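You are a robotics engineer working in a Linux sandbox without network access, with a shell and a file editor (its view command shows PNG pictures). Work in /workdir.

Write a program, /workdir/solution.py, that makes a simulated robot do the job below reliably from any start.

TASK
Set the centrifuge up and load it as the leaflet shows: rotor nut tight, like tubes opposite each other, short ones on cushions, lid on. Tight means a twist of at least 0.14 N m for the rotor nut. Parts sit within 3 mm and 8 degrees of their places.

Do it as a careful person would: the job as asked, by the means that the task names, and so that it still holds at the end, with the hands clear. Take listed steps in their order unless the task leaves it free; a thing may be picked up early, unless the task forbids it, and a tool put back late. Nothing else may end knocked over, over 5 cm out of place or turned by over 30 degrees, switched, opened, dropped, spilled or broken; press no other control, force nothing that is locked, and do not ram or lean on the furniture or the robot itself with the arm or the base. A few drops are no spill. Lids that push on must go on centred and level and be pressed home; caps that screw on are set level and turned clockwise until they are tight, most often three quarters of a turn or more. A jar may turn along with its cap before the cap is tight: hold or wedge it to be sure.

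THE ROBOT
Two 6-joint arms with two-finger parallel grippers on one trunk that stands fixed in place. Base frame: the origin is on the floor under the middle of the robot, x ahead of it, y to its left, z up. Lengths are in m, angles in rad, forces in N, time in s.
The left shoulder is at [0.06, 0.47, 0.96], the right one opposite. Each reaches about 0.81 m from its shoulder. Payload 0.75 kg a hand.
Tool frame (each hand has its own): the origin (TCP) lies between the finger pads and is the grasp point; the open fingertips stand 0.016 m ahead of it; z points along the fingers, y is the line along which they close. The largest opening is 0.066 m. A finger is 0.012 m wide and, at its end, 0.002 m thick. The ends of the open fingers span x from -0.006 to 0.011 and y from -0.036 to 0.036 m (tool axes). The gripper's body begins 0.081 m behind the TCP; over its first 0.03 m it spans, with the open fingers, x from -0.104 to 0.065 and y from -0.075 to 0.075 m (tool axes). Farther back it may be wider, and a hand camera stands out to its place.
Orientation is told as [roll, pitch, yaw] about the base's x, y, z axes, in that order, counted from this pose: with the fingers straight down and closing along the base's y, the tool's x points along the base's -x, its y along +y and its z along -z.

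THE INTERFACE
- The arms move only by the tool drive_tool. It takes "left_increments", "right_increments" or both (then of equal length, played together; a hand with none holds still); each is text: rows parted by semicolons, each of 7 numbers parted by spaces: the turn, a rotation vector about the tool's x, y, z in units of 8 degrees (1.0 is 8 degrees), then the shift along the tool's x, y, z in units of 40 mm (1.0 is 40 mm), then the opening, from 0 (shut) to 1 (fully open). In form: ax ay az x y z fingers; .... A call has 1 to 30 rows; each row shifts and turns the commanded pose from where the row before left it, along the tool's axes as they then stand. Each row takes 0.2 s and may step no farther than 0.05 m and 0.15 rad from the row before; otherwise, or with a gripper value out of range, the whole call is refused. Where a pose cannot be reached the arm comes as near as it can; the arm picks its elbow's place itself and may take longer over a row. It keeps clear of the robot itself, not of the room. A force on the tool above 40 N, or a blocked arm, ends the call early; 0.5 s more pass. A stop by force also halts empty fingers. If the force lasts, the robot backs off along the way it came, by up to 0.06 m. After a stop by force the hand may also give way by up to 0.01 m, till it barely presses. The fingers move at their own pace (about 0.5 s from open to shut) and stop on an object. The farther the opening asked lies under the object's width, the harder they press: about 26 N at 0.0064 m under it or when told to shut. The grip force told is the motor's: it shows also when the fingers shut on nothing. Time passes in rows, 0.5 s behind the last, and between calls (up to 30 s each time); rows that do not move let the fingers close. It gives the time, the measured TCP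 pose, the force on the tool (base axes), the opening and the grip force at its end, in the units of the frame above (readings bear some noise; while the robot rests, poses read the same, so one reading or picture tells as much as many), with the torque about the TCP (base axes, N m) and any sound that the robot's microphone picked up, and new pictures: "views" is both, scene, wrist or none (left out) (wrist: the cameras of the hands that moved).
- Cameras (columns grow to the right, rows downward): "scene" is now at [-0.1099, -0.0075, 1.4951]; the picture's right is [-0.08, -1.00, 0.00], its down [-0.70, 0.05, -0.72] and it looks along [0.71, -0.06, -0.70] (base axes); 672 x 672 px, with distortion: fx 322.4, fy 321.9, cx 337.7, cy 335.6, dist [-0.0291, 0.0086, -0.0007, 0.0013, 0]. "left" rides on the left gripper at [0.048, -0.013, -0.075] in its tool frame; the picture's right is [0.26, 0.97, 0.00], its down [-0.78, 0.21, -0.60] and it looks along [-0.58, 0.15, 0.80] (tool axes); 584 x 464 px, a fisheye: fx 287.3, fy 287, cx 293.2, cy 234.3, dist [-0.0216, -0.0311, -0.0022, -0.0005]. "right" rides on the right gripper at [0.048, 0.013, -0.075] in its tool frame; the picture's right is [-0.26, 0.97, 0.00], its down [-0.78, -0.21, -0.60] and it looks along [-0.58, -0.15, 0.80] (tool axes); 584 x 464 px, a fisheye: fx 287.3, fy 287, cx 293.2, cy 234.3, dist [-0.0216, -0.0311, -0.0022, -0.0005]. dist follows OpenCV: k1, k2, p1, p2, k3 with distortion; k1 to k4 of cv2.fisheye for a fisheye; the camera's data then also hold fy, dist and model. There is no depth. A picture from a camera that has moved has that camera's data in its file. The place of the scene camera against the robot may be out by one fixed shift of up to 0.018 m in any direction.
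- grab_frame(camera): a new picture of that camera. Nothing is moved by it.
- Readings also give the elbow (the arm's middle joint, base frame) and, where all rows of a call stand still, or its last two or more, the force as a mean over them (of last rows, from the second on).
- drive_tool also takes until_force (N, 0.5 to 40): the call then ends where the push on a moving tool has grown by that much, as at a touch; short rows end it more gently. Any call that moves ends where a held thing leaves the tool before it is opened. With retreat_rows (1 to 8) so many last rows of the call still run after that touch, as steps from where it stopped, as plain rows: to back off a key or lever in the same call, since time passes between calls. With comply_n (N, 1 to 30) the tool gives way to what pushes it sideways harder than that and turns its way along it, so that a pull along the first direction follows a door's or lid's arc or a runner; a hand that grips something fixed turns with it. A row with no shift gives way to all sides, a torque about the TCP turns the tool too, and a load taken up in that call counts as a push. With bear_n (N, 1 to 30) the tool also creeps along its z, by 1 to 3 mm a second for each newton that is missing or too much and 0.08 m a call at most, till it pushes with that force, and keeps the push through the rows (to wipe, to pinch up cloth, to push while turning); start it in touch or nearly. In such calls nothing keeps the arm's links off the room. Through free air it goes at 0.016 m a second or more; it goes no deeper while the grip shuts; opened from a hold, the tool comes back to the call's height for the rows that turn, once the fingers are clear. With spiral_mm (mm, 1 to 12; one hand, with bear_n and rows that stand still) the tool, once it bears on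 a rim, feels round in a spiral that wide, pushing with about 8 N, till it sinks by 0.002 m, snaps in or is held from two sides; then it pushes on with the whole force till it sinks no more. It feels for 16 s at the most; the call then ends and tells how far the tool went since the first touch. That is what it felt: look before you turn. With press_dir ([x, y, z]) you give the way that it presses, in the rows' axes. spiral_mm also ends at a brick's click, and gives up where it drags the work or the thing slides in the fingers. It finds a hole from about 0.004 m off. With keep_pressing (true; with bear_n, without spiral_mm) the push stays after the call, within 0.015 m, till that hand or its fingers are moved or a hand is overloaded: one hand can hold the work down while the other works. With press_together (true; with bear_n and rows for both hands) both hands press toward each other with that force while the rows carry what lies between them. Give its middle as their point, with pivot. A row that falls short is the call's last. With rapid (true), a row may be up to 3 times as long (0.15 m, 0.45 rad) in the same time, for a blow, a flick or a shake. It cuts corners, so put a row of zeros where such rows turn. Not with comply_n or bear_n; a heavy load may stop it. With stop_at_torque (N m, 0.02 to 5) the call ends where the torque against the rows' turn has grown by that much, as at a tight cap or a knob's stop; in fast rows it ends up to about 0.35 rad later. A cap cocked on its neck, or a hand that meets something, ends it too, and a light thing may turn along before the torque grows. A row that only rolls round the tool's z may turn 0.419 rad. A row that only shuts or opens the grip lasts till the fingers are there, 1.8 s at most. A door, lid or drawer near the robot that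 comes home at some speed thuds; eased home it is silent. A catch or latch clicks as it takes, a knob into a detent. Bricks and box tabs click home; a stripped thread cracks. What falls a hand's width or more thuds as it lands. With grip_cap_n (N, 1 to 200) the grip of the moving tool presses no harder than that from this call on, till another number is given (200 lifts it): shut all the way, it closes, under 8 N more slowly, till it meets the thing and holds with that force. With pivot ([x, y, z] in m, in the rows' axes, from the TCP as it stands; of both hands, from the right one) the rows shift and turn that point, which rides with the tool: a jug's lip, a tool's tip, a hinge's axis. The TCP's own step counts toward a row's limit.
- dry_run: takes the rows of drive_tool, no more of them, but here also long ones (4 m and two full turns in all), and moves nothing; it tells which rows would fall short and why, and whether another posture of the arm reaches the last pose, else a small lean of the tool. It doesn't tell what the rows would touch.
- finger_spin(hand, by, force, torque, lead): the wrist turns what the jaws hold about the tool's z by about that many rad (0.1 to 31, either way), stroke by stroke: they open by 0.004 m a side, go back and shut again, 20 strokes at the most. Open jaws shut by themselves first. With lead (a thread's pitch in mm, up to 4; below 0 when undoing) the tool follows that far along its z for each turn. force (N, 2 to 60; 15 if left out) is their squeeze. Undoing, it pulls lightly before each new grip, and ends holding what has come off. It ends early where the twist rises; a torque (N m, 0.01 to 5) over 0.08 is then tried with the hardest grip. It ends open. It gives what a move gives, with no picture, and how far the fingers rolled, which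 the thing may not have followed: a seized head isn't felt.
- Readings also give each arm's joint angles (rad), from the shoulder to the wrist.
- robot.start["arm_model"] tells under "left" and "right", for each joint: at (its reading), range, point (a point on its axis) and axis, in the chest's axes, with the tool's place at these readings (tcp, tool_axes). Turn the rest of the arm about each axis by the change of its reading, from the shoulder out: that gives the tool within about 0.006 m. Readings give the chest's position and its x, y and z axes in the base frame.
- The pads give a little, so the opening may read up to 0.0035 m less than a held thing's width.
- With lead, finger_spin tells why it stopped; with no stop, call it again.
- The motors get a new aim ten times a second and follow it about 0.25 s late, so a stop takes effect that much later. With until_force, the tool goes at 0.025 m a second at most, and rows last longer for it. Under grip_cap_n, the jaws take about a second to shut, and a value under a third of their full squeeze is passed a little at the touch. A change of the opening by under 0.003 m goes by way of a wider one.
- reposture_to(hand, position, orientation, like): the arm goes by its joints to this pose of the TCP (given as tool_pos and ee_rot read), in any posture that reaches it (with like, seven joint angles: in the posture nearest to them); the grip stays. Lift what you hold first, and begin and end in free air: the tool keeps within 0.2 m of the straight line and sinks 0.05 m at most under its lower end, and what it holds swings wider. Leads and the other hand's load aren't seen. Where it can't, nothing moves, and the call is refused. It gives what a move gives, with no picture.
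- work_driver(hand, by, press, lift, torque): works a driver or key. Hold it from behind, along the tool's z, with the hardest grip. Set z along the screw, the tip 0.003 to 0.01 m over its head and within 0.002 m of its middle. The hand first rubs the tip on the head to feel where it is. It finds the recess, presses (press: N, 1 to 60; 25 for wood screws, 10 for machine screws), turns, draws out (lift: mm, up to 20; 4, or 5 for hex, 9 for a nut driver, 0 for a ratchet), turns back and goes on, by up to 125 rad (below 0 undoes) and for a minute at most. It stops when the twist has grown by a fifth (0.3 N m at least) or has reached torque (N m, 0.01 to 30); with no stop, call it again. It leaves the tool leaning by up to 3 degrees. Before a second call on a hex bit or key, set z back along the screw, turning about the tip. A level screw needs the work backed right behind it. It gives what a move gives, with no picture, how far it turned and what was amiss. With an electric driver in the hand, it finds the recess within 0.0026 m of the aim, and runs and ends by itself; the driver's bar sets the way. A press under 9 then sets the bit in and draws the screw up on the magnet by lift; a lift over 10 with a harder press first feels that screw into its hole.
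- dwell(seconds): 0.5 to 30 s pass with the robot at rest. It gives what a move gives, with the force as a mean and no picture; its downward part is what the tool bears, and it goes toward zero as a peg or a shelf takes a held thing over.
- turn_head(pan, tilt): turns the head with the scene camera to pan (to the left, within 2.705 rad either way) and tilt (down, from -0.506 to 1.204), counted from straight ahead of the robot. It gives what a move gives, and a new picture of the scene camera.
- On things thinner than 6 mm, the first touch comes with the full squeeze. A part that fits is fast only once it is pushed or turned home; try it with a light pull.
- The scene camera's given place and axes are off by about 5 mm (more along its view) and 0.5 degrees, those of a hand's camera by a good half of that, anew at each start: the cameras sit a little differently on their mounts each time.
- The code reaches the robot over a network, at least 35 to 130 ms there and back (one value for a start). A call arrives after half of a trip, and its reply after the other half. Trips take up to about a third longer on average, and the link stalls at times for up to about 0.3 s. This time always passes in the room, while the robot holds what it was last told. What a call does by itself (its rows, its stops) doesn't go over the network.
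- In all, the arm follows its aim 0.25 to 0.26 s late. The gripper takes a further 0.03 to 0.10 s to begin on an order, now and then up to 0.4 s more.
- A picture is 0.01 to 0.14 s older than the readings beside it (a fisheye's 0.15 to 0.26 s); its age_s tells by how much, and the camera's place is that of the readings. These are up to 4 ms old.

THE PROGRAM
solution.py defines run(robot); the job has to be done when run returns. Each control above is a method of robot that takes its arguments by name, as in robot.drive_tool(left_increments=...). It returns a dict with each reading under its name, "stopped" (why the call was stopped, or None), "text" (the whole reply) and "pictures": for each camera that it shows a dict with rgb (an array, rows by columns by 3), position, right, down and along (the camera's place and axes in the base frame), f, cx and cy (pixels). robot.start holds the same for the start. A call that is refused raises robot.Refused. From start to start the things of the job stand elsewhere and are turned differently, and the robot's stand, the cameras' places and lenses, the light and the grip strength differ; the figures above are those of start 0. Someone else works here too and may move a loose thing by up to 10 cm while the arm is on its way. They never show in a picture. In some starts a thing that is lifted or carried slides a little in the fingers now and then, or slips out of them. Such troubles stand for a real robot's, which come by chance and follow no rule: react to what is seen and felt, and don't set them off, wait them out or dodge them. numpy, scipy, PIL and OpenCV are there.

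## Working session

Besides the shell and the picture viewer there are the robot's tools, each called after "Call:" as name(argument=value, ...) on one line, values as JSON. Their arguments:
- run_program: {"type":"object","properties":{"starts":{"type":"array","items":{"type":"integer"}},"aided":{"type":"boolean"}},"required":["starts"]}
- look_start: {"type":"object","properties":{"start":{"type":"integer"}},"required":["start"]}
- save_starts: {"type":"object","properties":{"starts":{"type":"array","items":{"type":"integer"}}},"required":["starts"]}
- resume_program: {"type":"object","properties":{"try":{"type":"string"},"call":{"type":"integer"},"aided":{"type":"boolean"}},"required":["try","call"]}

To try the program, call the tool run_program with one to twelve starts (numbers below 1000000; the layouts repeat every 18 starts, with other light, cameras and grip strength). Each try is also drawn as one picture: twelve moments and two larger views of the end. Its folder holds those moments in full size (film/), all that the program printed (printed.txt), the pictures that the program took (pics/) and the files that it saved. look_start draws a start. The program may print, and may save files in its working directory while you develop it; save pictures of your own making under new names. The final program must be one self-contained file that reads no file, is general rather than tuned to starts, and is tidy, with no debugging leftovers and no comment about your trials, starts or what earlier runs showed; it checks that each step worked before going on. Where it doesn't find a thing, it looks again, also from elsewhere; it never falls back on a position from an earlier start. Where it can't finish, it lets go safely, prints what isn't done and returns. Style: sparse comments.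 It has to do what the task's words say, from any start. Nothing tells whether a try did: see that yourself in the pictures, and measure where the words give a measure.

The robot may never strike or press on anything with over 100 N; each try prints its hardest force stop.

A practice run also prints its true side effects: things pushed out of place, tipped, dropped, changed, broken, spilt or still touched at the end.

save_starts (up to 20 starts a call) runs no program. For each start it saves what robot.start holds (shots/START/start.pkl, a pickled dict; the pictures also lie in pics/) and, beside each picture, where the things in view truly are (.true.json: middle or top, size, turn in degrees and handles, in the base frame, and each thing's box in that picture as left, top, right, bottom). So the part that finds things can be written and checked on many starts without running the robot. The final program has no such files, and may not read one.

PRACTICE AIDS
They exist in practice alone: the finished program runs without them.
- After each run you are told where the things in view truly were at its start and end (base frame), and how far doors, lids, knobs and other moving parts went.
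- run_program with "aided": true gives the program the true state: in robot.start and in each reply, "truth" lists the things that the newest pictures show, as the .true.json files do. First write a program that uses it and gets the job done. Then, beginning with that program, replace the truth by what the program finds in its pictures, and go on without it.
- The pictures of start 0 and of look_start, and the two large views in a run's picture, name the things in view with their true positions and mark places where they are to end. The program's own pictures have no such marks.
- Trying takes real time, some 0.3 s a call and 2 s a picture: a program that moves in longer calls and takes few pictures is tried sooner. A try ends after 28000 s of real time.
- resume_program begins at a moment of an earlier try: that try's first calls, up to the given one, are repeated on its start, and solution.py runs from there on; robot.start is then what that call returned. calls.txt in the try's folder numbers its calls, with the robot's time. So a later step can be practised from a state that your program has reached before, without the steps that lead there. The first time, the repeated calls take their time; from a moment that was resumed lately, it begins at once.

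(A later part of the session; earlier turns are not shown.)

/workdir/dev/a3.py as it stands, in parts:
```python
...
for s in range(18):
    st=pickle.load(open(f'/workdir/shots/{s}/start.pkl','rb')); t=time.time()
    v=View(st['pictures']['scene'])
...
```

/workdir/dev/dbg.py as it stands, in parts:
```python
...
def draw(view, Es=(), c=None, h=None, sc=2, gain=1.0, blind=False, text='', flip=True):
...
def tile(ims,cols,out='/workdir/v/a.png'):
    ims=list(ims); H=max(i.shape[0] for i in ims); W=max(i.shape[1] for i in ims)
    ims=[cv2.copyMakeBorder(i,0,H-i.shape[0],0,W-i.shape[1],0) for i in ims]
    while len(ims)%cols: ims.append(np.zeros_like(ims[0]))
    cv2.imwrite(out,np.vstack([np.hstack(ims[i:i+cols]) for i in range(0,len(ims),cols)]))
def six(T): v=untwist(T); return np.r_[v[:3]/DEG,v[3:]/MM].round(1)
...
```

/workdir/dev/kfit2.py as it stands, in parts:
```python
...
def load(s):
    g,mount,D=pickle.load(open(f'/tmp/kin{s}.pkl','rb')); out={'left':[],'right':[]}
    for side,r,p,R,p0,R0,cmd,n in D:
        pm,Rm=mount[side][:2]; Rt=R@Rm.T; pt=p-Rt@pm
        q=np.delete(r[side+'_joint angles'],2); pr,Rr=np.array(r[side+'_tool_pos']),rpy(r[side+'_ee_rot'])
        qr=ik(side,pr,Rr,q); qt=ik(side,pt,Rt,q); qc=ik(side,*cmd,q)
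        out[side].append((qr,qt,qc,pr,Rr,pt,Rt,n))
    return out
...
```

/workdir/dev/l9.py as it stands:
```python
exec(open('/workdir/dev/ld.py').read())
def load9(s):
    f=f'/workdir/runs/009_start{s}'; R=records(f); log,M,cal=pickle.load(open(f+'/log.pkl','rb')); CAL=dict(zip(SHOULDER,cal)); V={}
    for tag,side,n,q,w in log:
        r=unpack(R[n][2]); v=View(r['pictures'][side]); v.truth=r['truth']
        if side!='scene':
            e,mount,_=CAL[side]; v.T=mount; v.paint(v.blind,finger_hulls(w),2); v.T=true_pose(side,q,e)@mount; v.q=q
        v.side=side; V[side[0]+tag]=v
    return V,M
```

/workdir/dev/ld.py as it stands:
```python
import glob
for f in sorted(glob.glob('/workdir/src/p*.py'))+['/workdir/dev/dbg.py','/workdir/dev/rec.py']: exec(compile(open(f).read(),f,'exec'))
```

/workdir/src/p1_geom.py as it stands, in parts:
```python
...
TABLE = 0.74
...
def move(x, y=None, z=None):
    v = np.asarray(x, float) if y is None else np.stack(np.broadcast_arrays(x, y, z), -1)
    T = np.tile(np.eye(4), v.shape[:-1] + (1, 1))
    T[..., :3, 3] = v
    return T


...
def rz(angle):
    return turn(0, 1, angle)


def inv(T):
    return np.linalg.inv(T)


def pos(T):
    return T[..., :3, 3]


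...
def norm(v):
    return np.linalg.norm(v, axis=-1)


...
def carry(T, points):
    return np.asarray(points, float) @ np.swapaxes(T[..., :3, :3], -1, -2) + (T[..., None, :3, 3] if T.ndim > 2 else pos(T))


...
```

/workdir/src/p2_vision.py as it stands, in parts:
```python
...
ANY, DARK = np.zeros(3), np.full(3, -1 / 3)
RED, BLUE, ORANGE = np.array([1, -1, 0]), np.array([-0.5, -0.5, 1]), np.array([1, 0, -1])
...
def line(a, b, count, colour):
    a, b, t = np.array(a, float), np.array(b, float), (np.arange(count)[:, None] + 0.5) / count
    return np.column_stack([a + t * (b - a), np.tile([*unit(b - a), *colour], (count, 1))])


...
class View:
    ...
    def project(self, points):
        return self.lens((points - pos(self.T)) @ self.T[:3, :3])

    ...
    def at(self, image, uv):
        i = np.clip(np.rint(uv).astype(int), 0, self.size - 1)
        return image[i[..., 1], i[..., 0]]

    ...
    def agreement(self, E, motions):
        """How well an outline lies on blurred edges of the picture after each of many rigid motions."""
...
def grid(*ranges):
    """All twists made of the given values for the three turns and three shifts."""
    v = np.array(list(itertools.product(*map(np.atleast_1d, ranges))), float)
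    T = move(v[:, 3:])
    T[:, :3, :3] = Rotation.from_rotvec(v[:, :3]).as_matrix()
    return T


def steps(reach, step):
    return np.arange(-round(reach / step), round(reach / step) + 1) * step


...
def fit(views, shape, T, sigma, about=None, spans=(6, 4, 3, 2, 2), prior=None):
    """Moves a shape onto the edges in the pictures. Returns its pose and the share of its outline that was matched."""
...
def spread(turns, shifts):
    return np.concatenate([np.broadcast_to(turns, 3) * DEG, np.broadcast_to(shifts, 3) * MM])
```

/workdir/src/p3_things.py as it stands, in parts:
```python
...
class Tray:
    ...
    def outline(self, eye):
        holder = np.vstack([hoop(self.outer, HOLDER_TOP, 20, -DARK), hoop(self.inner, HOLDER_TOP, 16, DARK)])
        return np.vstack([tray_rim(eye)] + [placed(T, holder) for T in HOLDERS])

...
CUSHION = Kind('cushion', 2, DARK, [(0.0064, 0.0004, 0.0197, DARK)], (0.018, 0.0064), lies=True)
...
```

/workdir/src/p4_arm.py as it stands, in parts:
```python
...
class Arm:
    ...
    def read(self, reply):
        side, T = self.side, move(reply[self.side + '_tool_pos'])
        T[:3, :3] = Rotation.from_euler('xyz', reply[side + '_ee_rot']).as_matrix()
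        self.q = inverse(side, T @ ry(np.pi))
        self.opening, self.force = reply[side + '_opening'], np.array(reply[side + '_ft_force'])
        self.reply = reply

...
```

View /workdir/v/a.png

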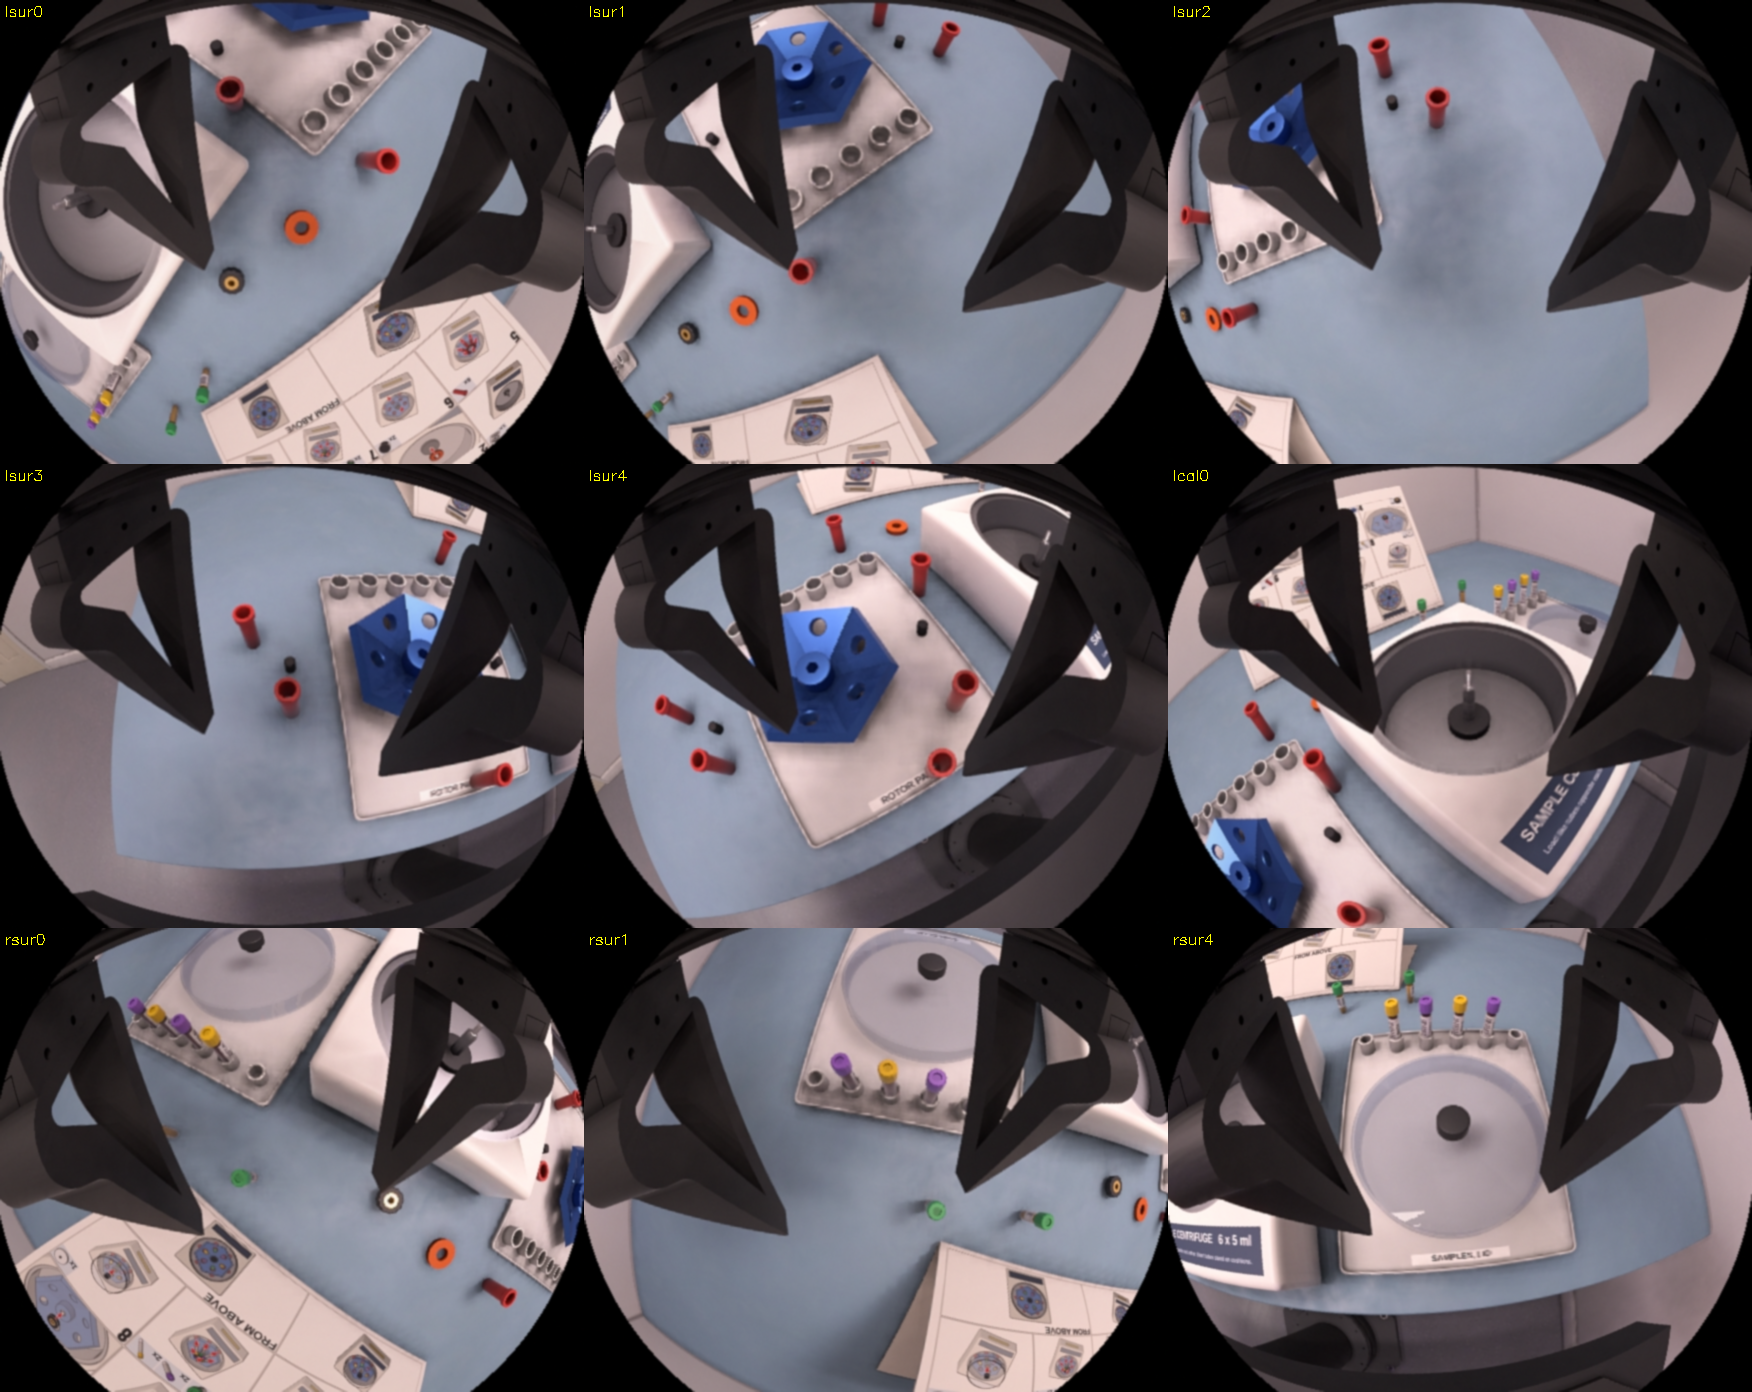

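```bash
cd /workdir; python3 - <<'E'
import json
t=json.load(open('shots/9/pics/000_scene.true.json'))
print(t.keys())
for x in t['things']: print({k:v for k,v in x.items()})
E
```

```text
dict_keys(['time_s', 'things'])
{'name': 'centrifuge', 'centre': [0.405, -0.143, 0.794], 'size': [0.24, 0.29, 0.108], 'yaw': -87.0, 'tilt': 0, 'foot_top_z': [0.74, 0.848], 'box': [312, 290, 416, 394]}
{'name': 'damper ring', 'centre': [0.628, -0.034, 0.745], 'size': [0.036, 0.036, 0.01], 'yaw': -59.0, 'tilt': 0, 'foot_top_z': [0.74, 0.75], 'box': [311, 295, 320, 301]}
{'name': 'rotor', 'centre': [0.44, 0.185, 0.767], 'size': [0.152, 0.171, 0.046], 'yaw': -90.0, 'tilt': 0, 'foot_top_z': [0.744, 0.79], 'box': [220, 320, 274, 368]}
{'name': 'tube sleeve', 'centre': [0.34, 0.075, 0.777], 'size': [0.024, 0.022, 0.066], 'yaw': -112.0, 'tilt': 0, 'foot_top_z': [0.744, 0.81], 'box': [279, 357, 290, 375]}
{'name': 'yellow-capped tube', 'centre': [0.563, -0.355, 0.785], 'size': [0.016, 0.016, 0.083], 'yaw': -90.0, 'tilt': 0, 'foot_top_z': [0.744, 0.827], 'box': [410, 285, 418, 301]}
{'name': 'tube sleeve', 'centre': [0.294, 0.131, 0.777], 'size': [0.024, 0.022, 0.066], 'yaw': 135.0, 'tilt': 0, 'foot_top_z': [0.744, 0.81], 'box': [258, 374, 270, 392]}
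{'name': 'purple-capped tube', 'centre': [0.563, -0.475, 0.785], 'size': [0.016, 0.016, 0.083], 'yaw': -90.0, 'tilt': 0, 'foot_top_z': [0.744, 0.827], 'box': [443, 282, 453, 297]}
{'name': 'tube sleeve', 'centre': [0.632, 0.066, 0.773], 'size': [0.024, 0.022, 0.066], 'yaw': 5.0, 'tilt': 0, 'foot_top_z': [0.74, 0.806], 'box': [282, 287, 290, 304]}
{'name': 'tube cushion', 'centre': [0.458, 0.329, 0.75], 'size': [0.013, 0.013, 0.02], 'yaw': -71.0, 'tilt': 0, 'foot_top_z': [0.74, 0.76], 'box': [200, 345, 206, 352]}
{'name': 'short green-capped tube', 'centre': [0.66, -0.263, 0.771], 'size': [0.016, 0.016, 0.063], 'yaw': -81.0, 'tilt': 0, 'foot_top_z': [0.74, 0.803], 'box': [377, 280, 381, 288]}
{'name': 'tube sleeve', 'centre': [0.406, 0.333, 0.773], 'size': [0.024, 0.022, 0.066], 'yaw': -55.0, 'tilt': 0, 'foot_top_z': [0.74, 0.806], 'box': [187, 349, 203, 367]}
{'name': 'yellow-capped tube', 'centre': [0.563, -0.435, 0.785], 'size': [0.016, 0.016, 0.083], 'yaw': -90.0, 'tilt': 0, 'foot_top_z': [0.744, 0.827], 'box': [433, 282, 442, 299]}
{'name': 'tube sleeve', 'centre': [0.497, 0.371, 0.773], 'size': [0.024, 0.022, 0.066], 'yaw': 81.0, 'tilt': 0, 'foot_top_z': [0.74, 0.806], 'box': [179, 326, 195, 344]}
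{'name': 'purple-capped tube', 'centre': [0.563, -0.395, 0.785], 'size': [0.016, 0.016, 0.083], 'yaw': -90.0, 'tilt': 0, 'foot_top_z': [0.744, 0.827], 'box': [421, 283, 430, 300]}
{'name': 'tube sleeve', 'centre': [0.489, 0.02, 0.773], 'size': [0.024, 0.022, 0.066], 'yaw': -132.0, 'tilt': 0, 'foot_top_z': [0.74, 0.806], 'box': [298, 316, 306, 334]}
{'name': 'tube cushion', 'centre': [0.434, 0.054, 0.754], 'size': [0.013, 0.013, 0.02], 'yaw': 163.0, 'tilt': 0, 'foot_top_z': [0.744, 0.764], 'box': [290, 341, 295, 348]}
```

```bash
cd /workdir; cat >> dev/dbg.py <<'E'
NAMES={'damper ring':'RING','rotor':'ROTOR','tube sleeve':'SLEEVE','tube cushion':'CUSHION','short green-capped tube':'GREEN_TUBE','purple-capped tube':'PURPLE_TUBE','yellow-capped tube':'YELLOW_TUBE'}
def true_parts(things):
    out=[]
    for t in things:
        k=globals().get(NAMES.get(t['name'],'LID' if 'lid' in t['name'] else 'NUT' if 'nut' in t['name'] else '-'))
        if k: out.append((k,move(*t['centre'][:2],t['foot_top_z'][0])@rz(np.radians(t['yaw'])),t))
    return out
def all_true(lists):
    out=[]
    for things in lists:
        for k,T,t in true_parts(things or []):
            if not any(k is k2 and norm(pos(T)-pos(T2))<0.004 for k2,T2,_ in out): out.append((k,T,t))
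    return out
E
cat > /tmp/a.py <<'E'
exec(open('/workdir/dev/l9.py').read())
col={'RING':(0,140,255),'ROTOR':(255,0,0),'SLEEVE':(0,0,255),'CUSHION':(90,90,90),'GREEN_TUBE':(0,200,0),'PURPLE_TUBE':(200,0,200),'YELLOW_TUBE':(0,230,230)}
ims=[]
for s in (27,33,34,35):
    V,M=load9(s); P=all_true([v.truth for v in V.values()]); print(s,len(P),sorted(set(t['name'] for v in V.values() for t in v.truth)))
    for side in ('left','right','scene'):
        im=np.zeros((400,400,3),np.uint8); ws=[]
        for k,v in V.items():
            if v.side!=side: continue
            px=v.rgb[v.blind==0]; b=px.min(1); w=np.median(px[b>np.percentile(b,95)],0); ws.append(w)
        ws=np.array(ws); w=ws[0]; print(s,side,ws[0].round(),(ws/ws[:,1:2]).std(0).round(3),ws[:,1].round())
        for k,v in V.items():
            if v.side!=side: continue
            L=np.log(v.rgb/w*220+14); a=L[...,0]-L[...,1]; b=L[...,2]-L[...,1]
            m=(v.blind==0)&(np.random.rand(*a.shape)<0.02)
            im[np.clip(200-b[m]*120,0,399).astype(int),np.clip(170+a[m]*120,0,399).astype(int)]=np.maximum(im[np.clip(200-b[m]*120,0,399).astype(int),np.clip(170+a[m]*120,0,399).astype(int)],60)
        for k,v in V.items():
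            if v.side!=side: continue
            L=np.log(v.rgb/w*220+14); a=L[...,0]-L[...,1]; b=L[...,2]-L[...,1]
            for kind,T,t in true_parts(v.truth):
                if t['name'] not in NAMES or kind is CUSHION: continue
                c=carry(T,[0,0,kind.middle]); uv=v.project(c)
                if v.at(v.blind,uv): continue
                for d in np.random.randn(5,2)*0.7:
                    cv2.circle(im,(int(170+v.at(a,uv+d)*120),int(200-v.at(b,uv+d)*120)),1,col[NAMES[t['name']]],-1)
        for g in np.arange(-1.5,2,0.5): cv2.line(im,(int(170+g*120),195),(int(170+g*120),205),(255,255,255)); cv2.line(im,(165,int(200-g*120)),(175,int(200-g*120)),(255,255,255))
        ims.append(im)
tile(ims,3)
E
python3 /tmp/a.py
```

```text
27 15 ['centrifuge', 'damper ring', 'purple-capped tube', 'rotor', 'short green-capped tube', 'tube cushion', 'tube sleeve', 'yellow-capped tube']
27 left [241. 219. 216.] [0.02 0.   0.01] [219. 227. 220. 229. 223. 235. 212. 212. 204. 194. 223.]
27 right [254. 232. 229.] [0.04 0.   0.02] [232. 226. 221. 230. 235. 255. 223. 208. 180. 201. 223.]
27 scene [219. 189. 189.] [0. 0. 0.] [189.]
33 16 ['centrifuge', 'damper ring', 'purple-capped tube', 'rotor', 'short green-capped tube', 'tube cushion', 'tube sleeve', 'yellow-capped tube']
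33 left [227. 203. 195.] [0.03 0.   0.04] [203. 240. 243. 220. 215. 222. 216. 206. 146. 213. 213.]
33 right [255. 255. 255.] [0.04 0.   0.01] [255. 255. 255. 255. 255. 255. 255. 255. 212. 255. 254.]
33 scene [224. 199. 196.] [0. 0. 0.] [199.]
34 16 ['centrifuge', 'damper ring', 'purple-capped tube', 'rotor', 'short green-capped tube', 'tube cushion', 'tube sleeve', 'yellow-capped tube']
34 left [246. 226. 233.] [0.02 0.   0.03] [226. 216. 224. 213. 200. 207. 185. 190. 149. 191. 189.]
34 right [250. 233. 232.] [0.03 0.   0.01] [233. 245. 246. 238. 241. 255. 226. 197. 173. 196. 215.]
34 scene [203. 189. 192.] [0. 0. 0.] [189.]
35 15 ['centrifuge', 'damper ring', 'purple-capped tube', 'rotor', 'short green-capped tube', 'tube cushion', 'tube sleeve', 'yellow-capped tube']
35 left [220. 193. 176.] [0.03 0.   0.01] [193. 206. 214. 212. 196. 217. 193. 197. 164. 196. 177.]
35 right [231. 195. 173.] [0.07 0.   0.03] [195. 234. 222. 229. 238. 254. 219. 180. 130. 188. 173.]
35 scene [236. 205. 187.] [0. 0. 0.] [205.]
```

View /workdir/v/a.png

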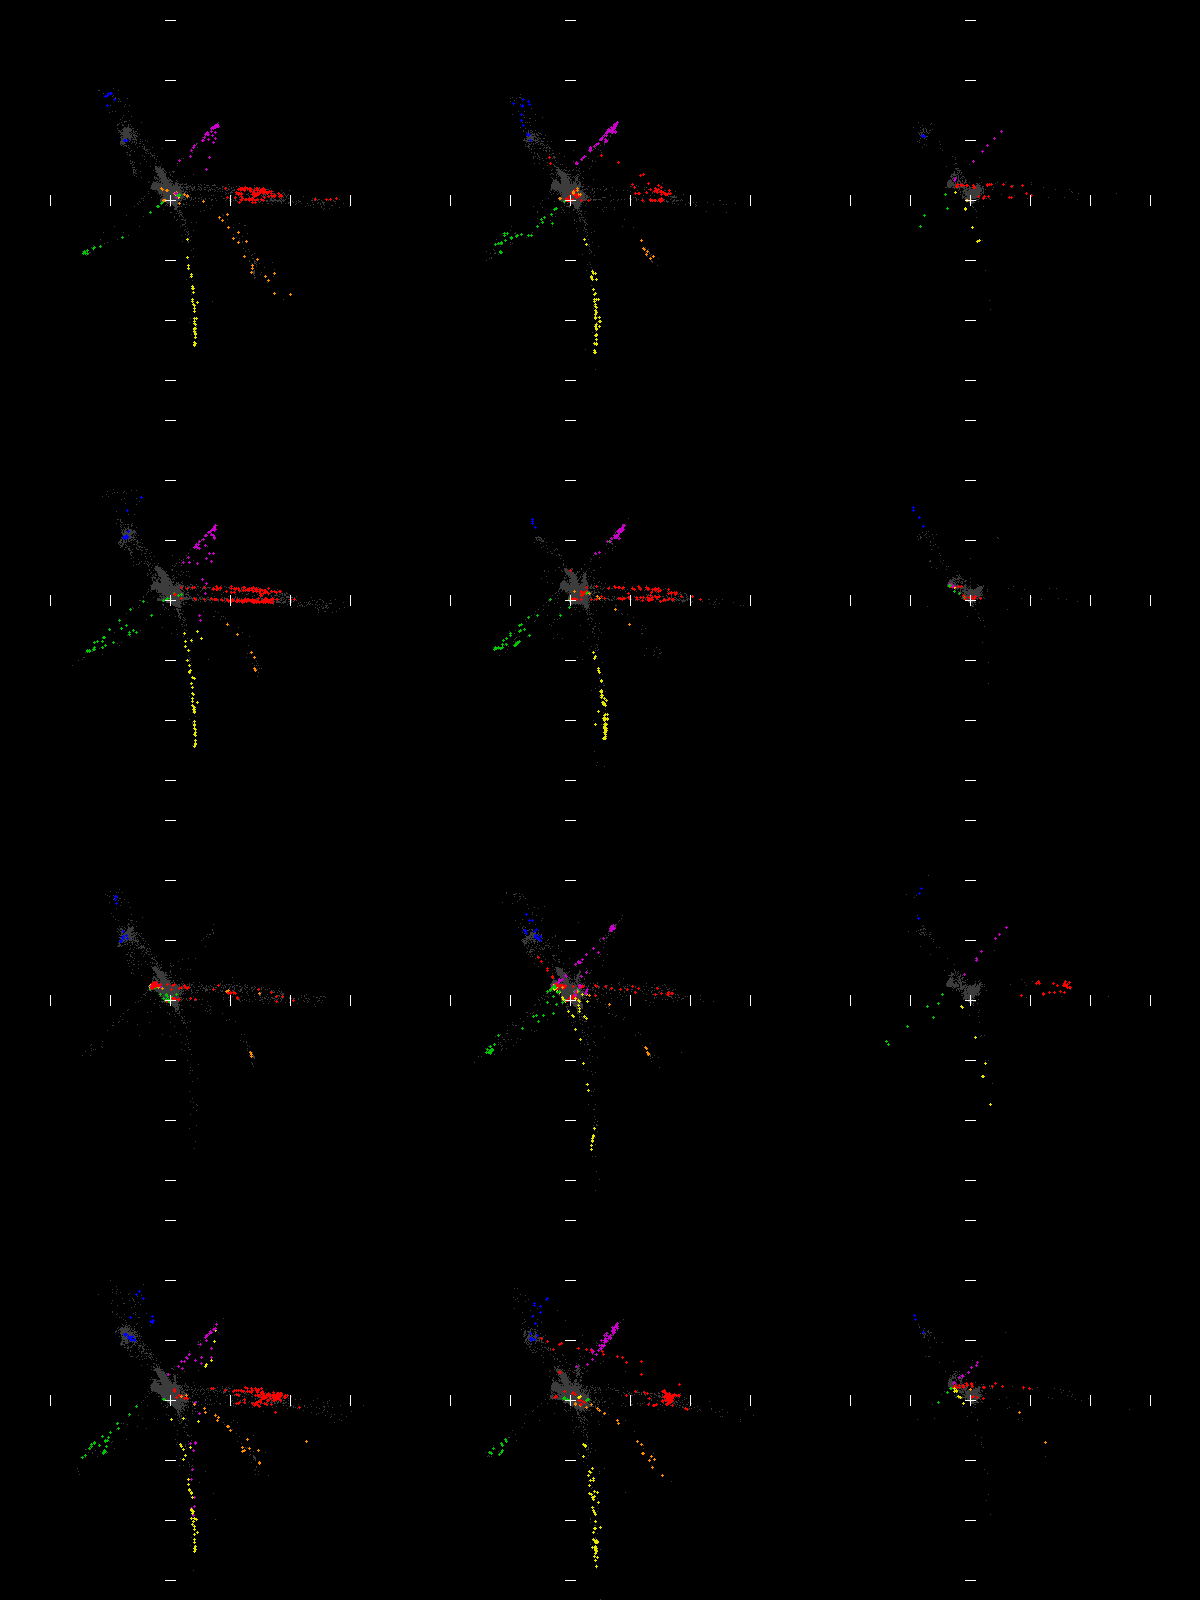

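```bash
cd /workdir; cat > /tmp/a.py <<'E'
exec(open('/workdir/dev/l9.py').read())
ims=[]
for s in range(18):
    st=pickle.load(open(f'shots/{s}/start.pkl','rb')); v=View(st['pictures']['scene'])
    c=v.project(np.array([0.72,0,0.85])).astype(int)
    im=v.rgb[c[1]-75:c[1]+95,c[0]-160:c[0]+160,::-1].clip(0,255).astype(np.uint8); im=cv2.resize(im,None,fx=1.5,fy=1.5); cv2.putText(im,str(s),(4,16),0,0.6,(0,255,255),2); ims.append(im)
tile(ims,4)
E
python3 /tmp/a.py
```

```text
(no output)
```

View /workdir/v/a.png

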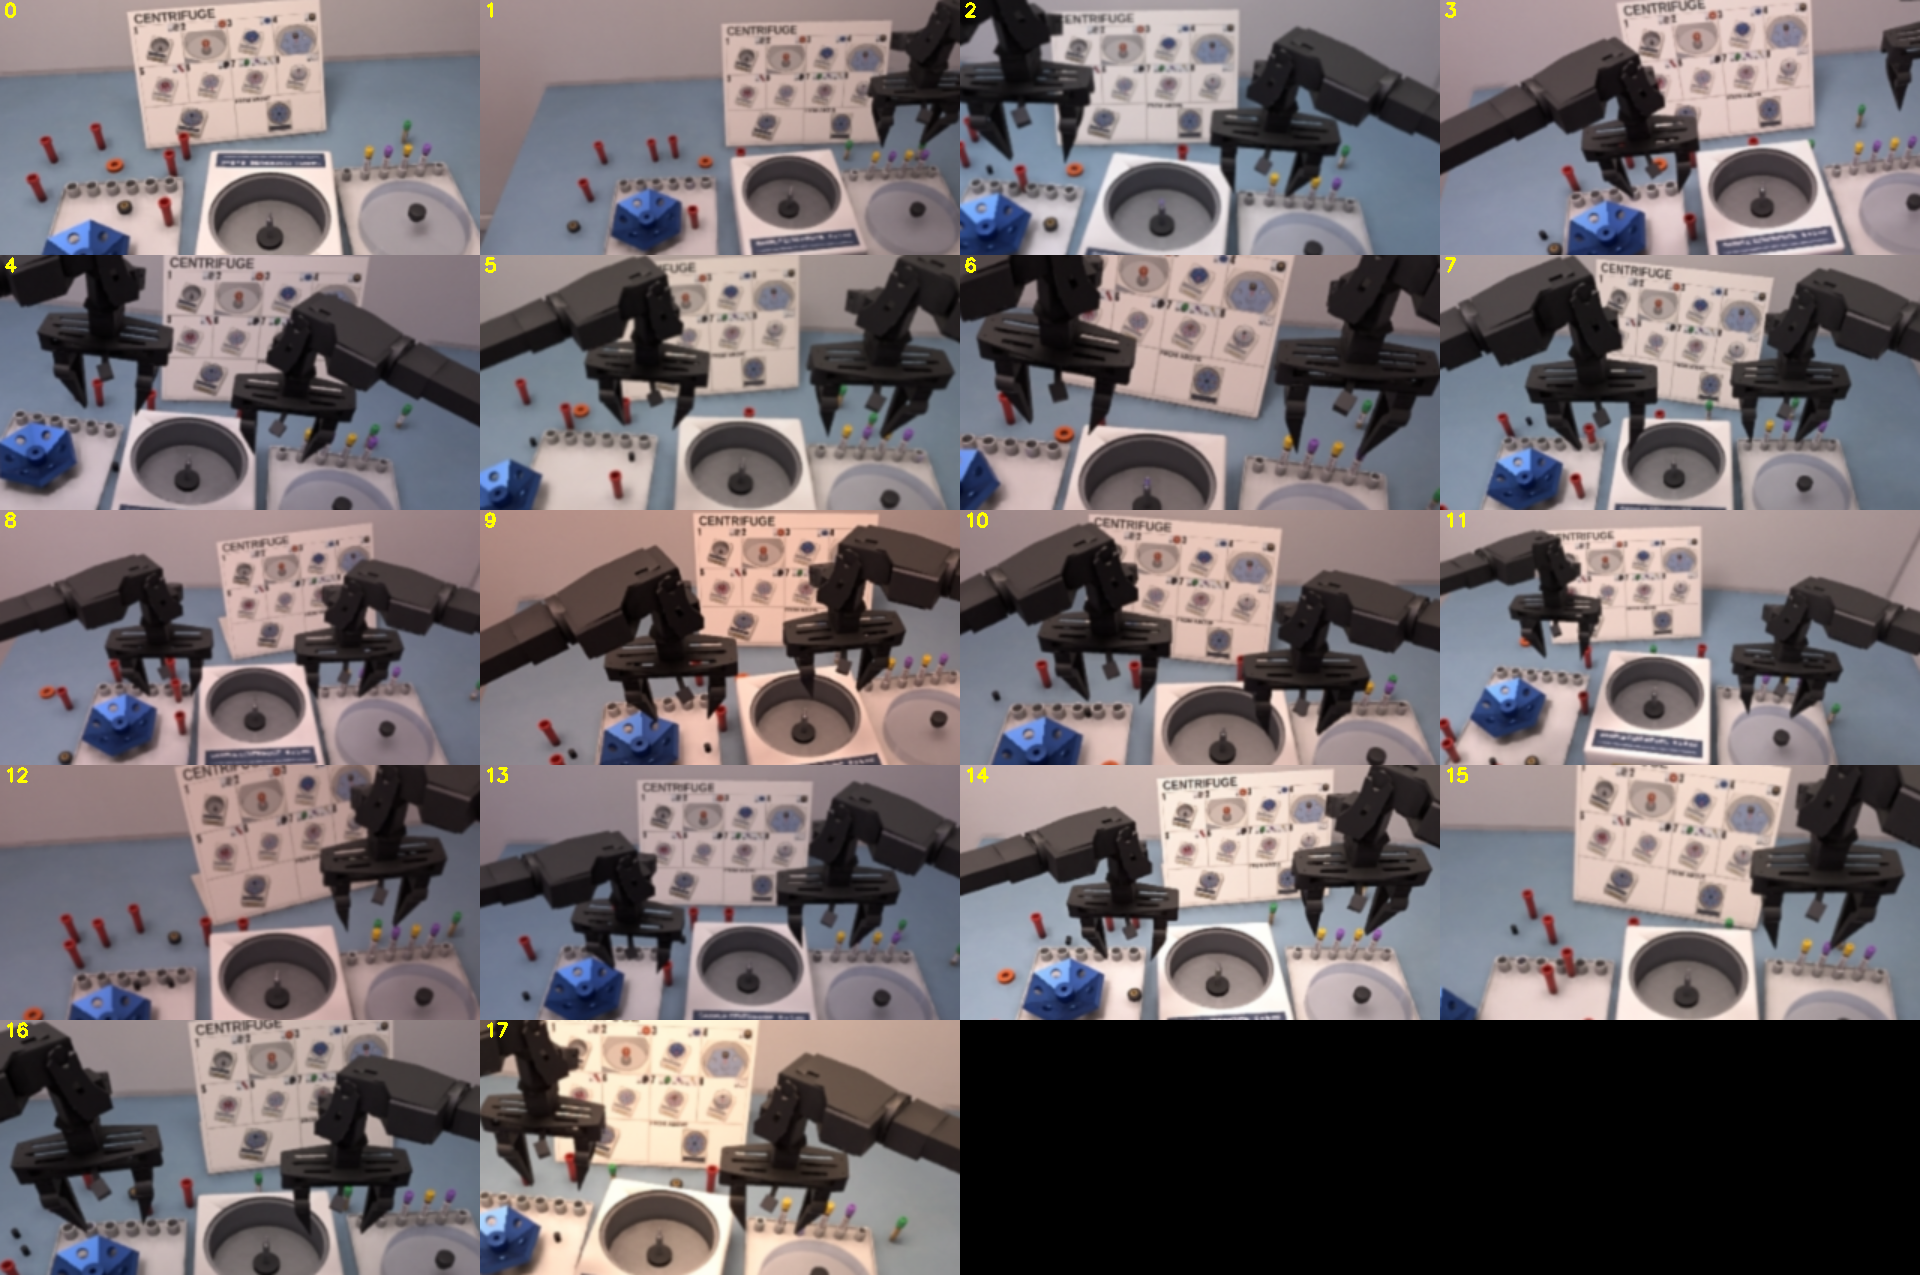

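```bash
cd /workdir; cat > /tmp/a.py <<'E'
exec(open('/workdir/dev/l9.py').read())
def card(w,h,b):
    c=[[0,-w,0],[b,-w,h],[b,w,h],[0,w,0]]
    E=np.vstack([line(c[i],c[(i+1)%4],25,ORANGE if i==3 else -DARK) for i in range(4)])
    return lambda eye:E
ims=[]
for s in (27,33,35):
    V,M=load9(s); v=V['sscene']; S,_=fit([v],machine_outline,M,spread([0,0,3],[20,20,0]),spans=(6,4,3,2,2)); v.T=M@inv(S)@v.T
    best=[]
    for w in np.arange(0.16,0.2,0.005):
      for h in np.arange(0.2,0.28,0.01):
        sh=card(w,h,h*0.25); T=move(0.77,pos(M)[1],TABLE); mo=T@grid(0,0,steps(0.2,0.04),steps(0.06,0.008),steps(0.09,0.008),0)@inv(T)
        sc=v.agreement(v.outline(sh,T),mo); best.append((sc.max(),w,h,mo[sc.argmax()]@T))
    _,w,h,T=max(best,key=lambda b:b[0]); print(s,w,h,six(T))
    vs=[v]+[V[k] for k in V if k[1:] in('sur0','sur1','cal0','cal1','cal3','cal4','sur4')]
    T,m=fit(vs,card(w,h,h*0.25),T,spread([0,5,5],[20,20,0]),spans=(10,8,6,4,3,2)); print(six(T),m)
    ims+=[draw(x,[x.outline(card(w,h,h*0.25),T)],sc=0.9) for x in (v,V['lsur0'],V['rsur0'])]
tile(ims,3)
E
python3 /tmp/a.py
```

```text
27 0.20000000000000004 0.2800000000000001 [   0.     0.    -9.2  746.  -138.9  740. ]
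[   0.5    6.8   -8.7  739.5 -140.8  740. ] 0.24132947976878613
33 0.17500000000000002 0.21000000000000002 [  0.    0.  -11.5 746.   50.2 740. ]
[  1.    9.6 -11.3 744.3  58.4 740. ] 0.22794117647058823
35 0.17 0.21000000000000002 [  0.    0.    2.3 730.   85.8 740. ]
[ -0.1   7.2   2.3 735.4  94.7 740. ] 0.31758530183727035
```

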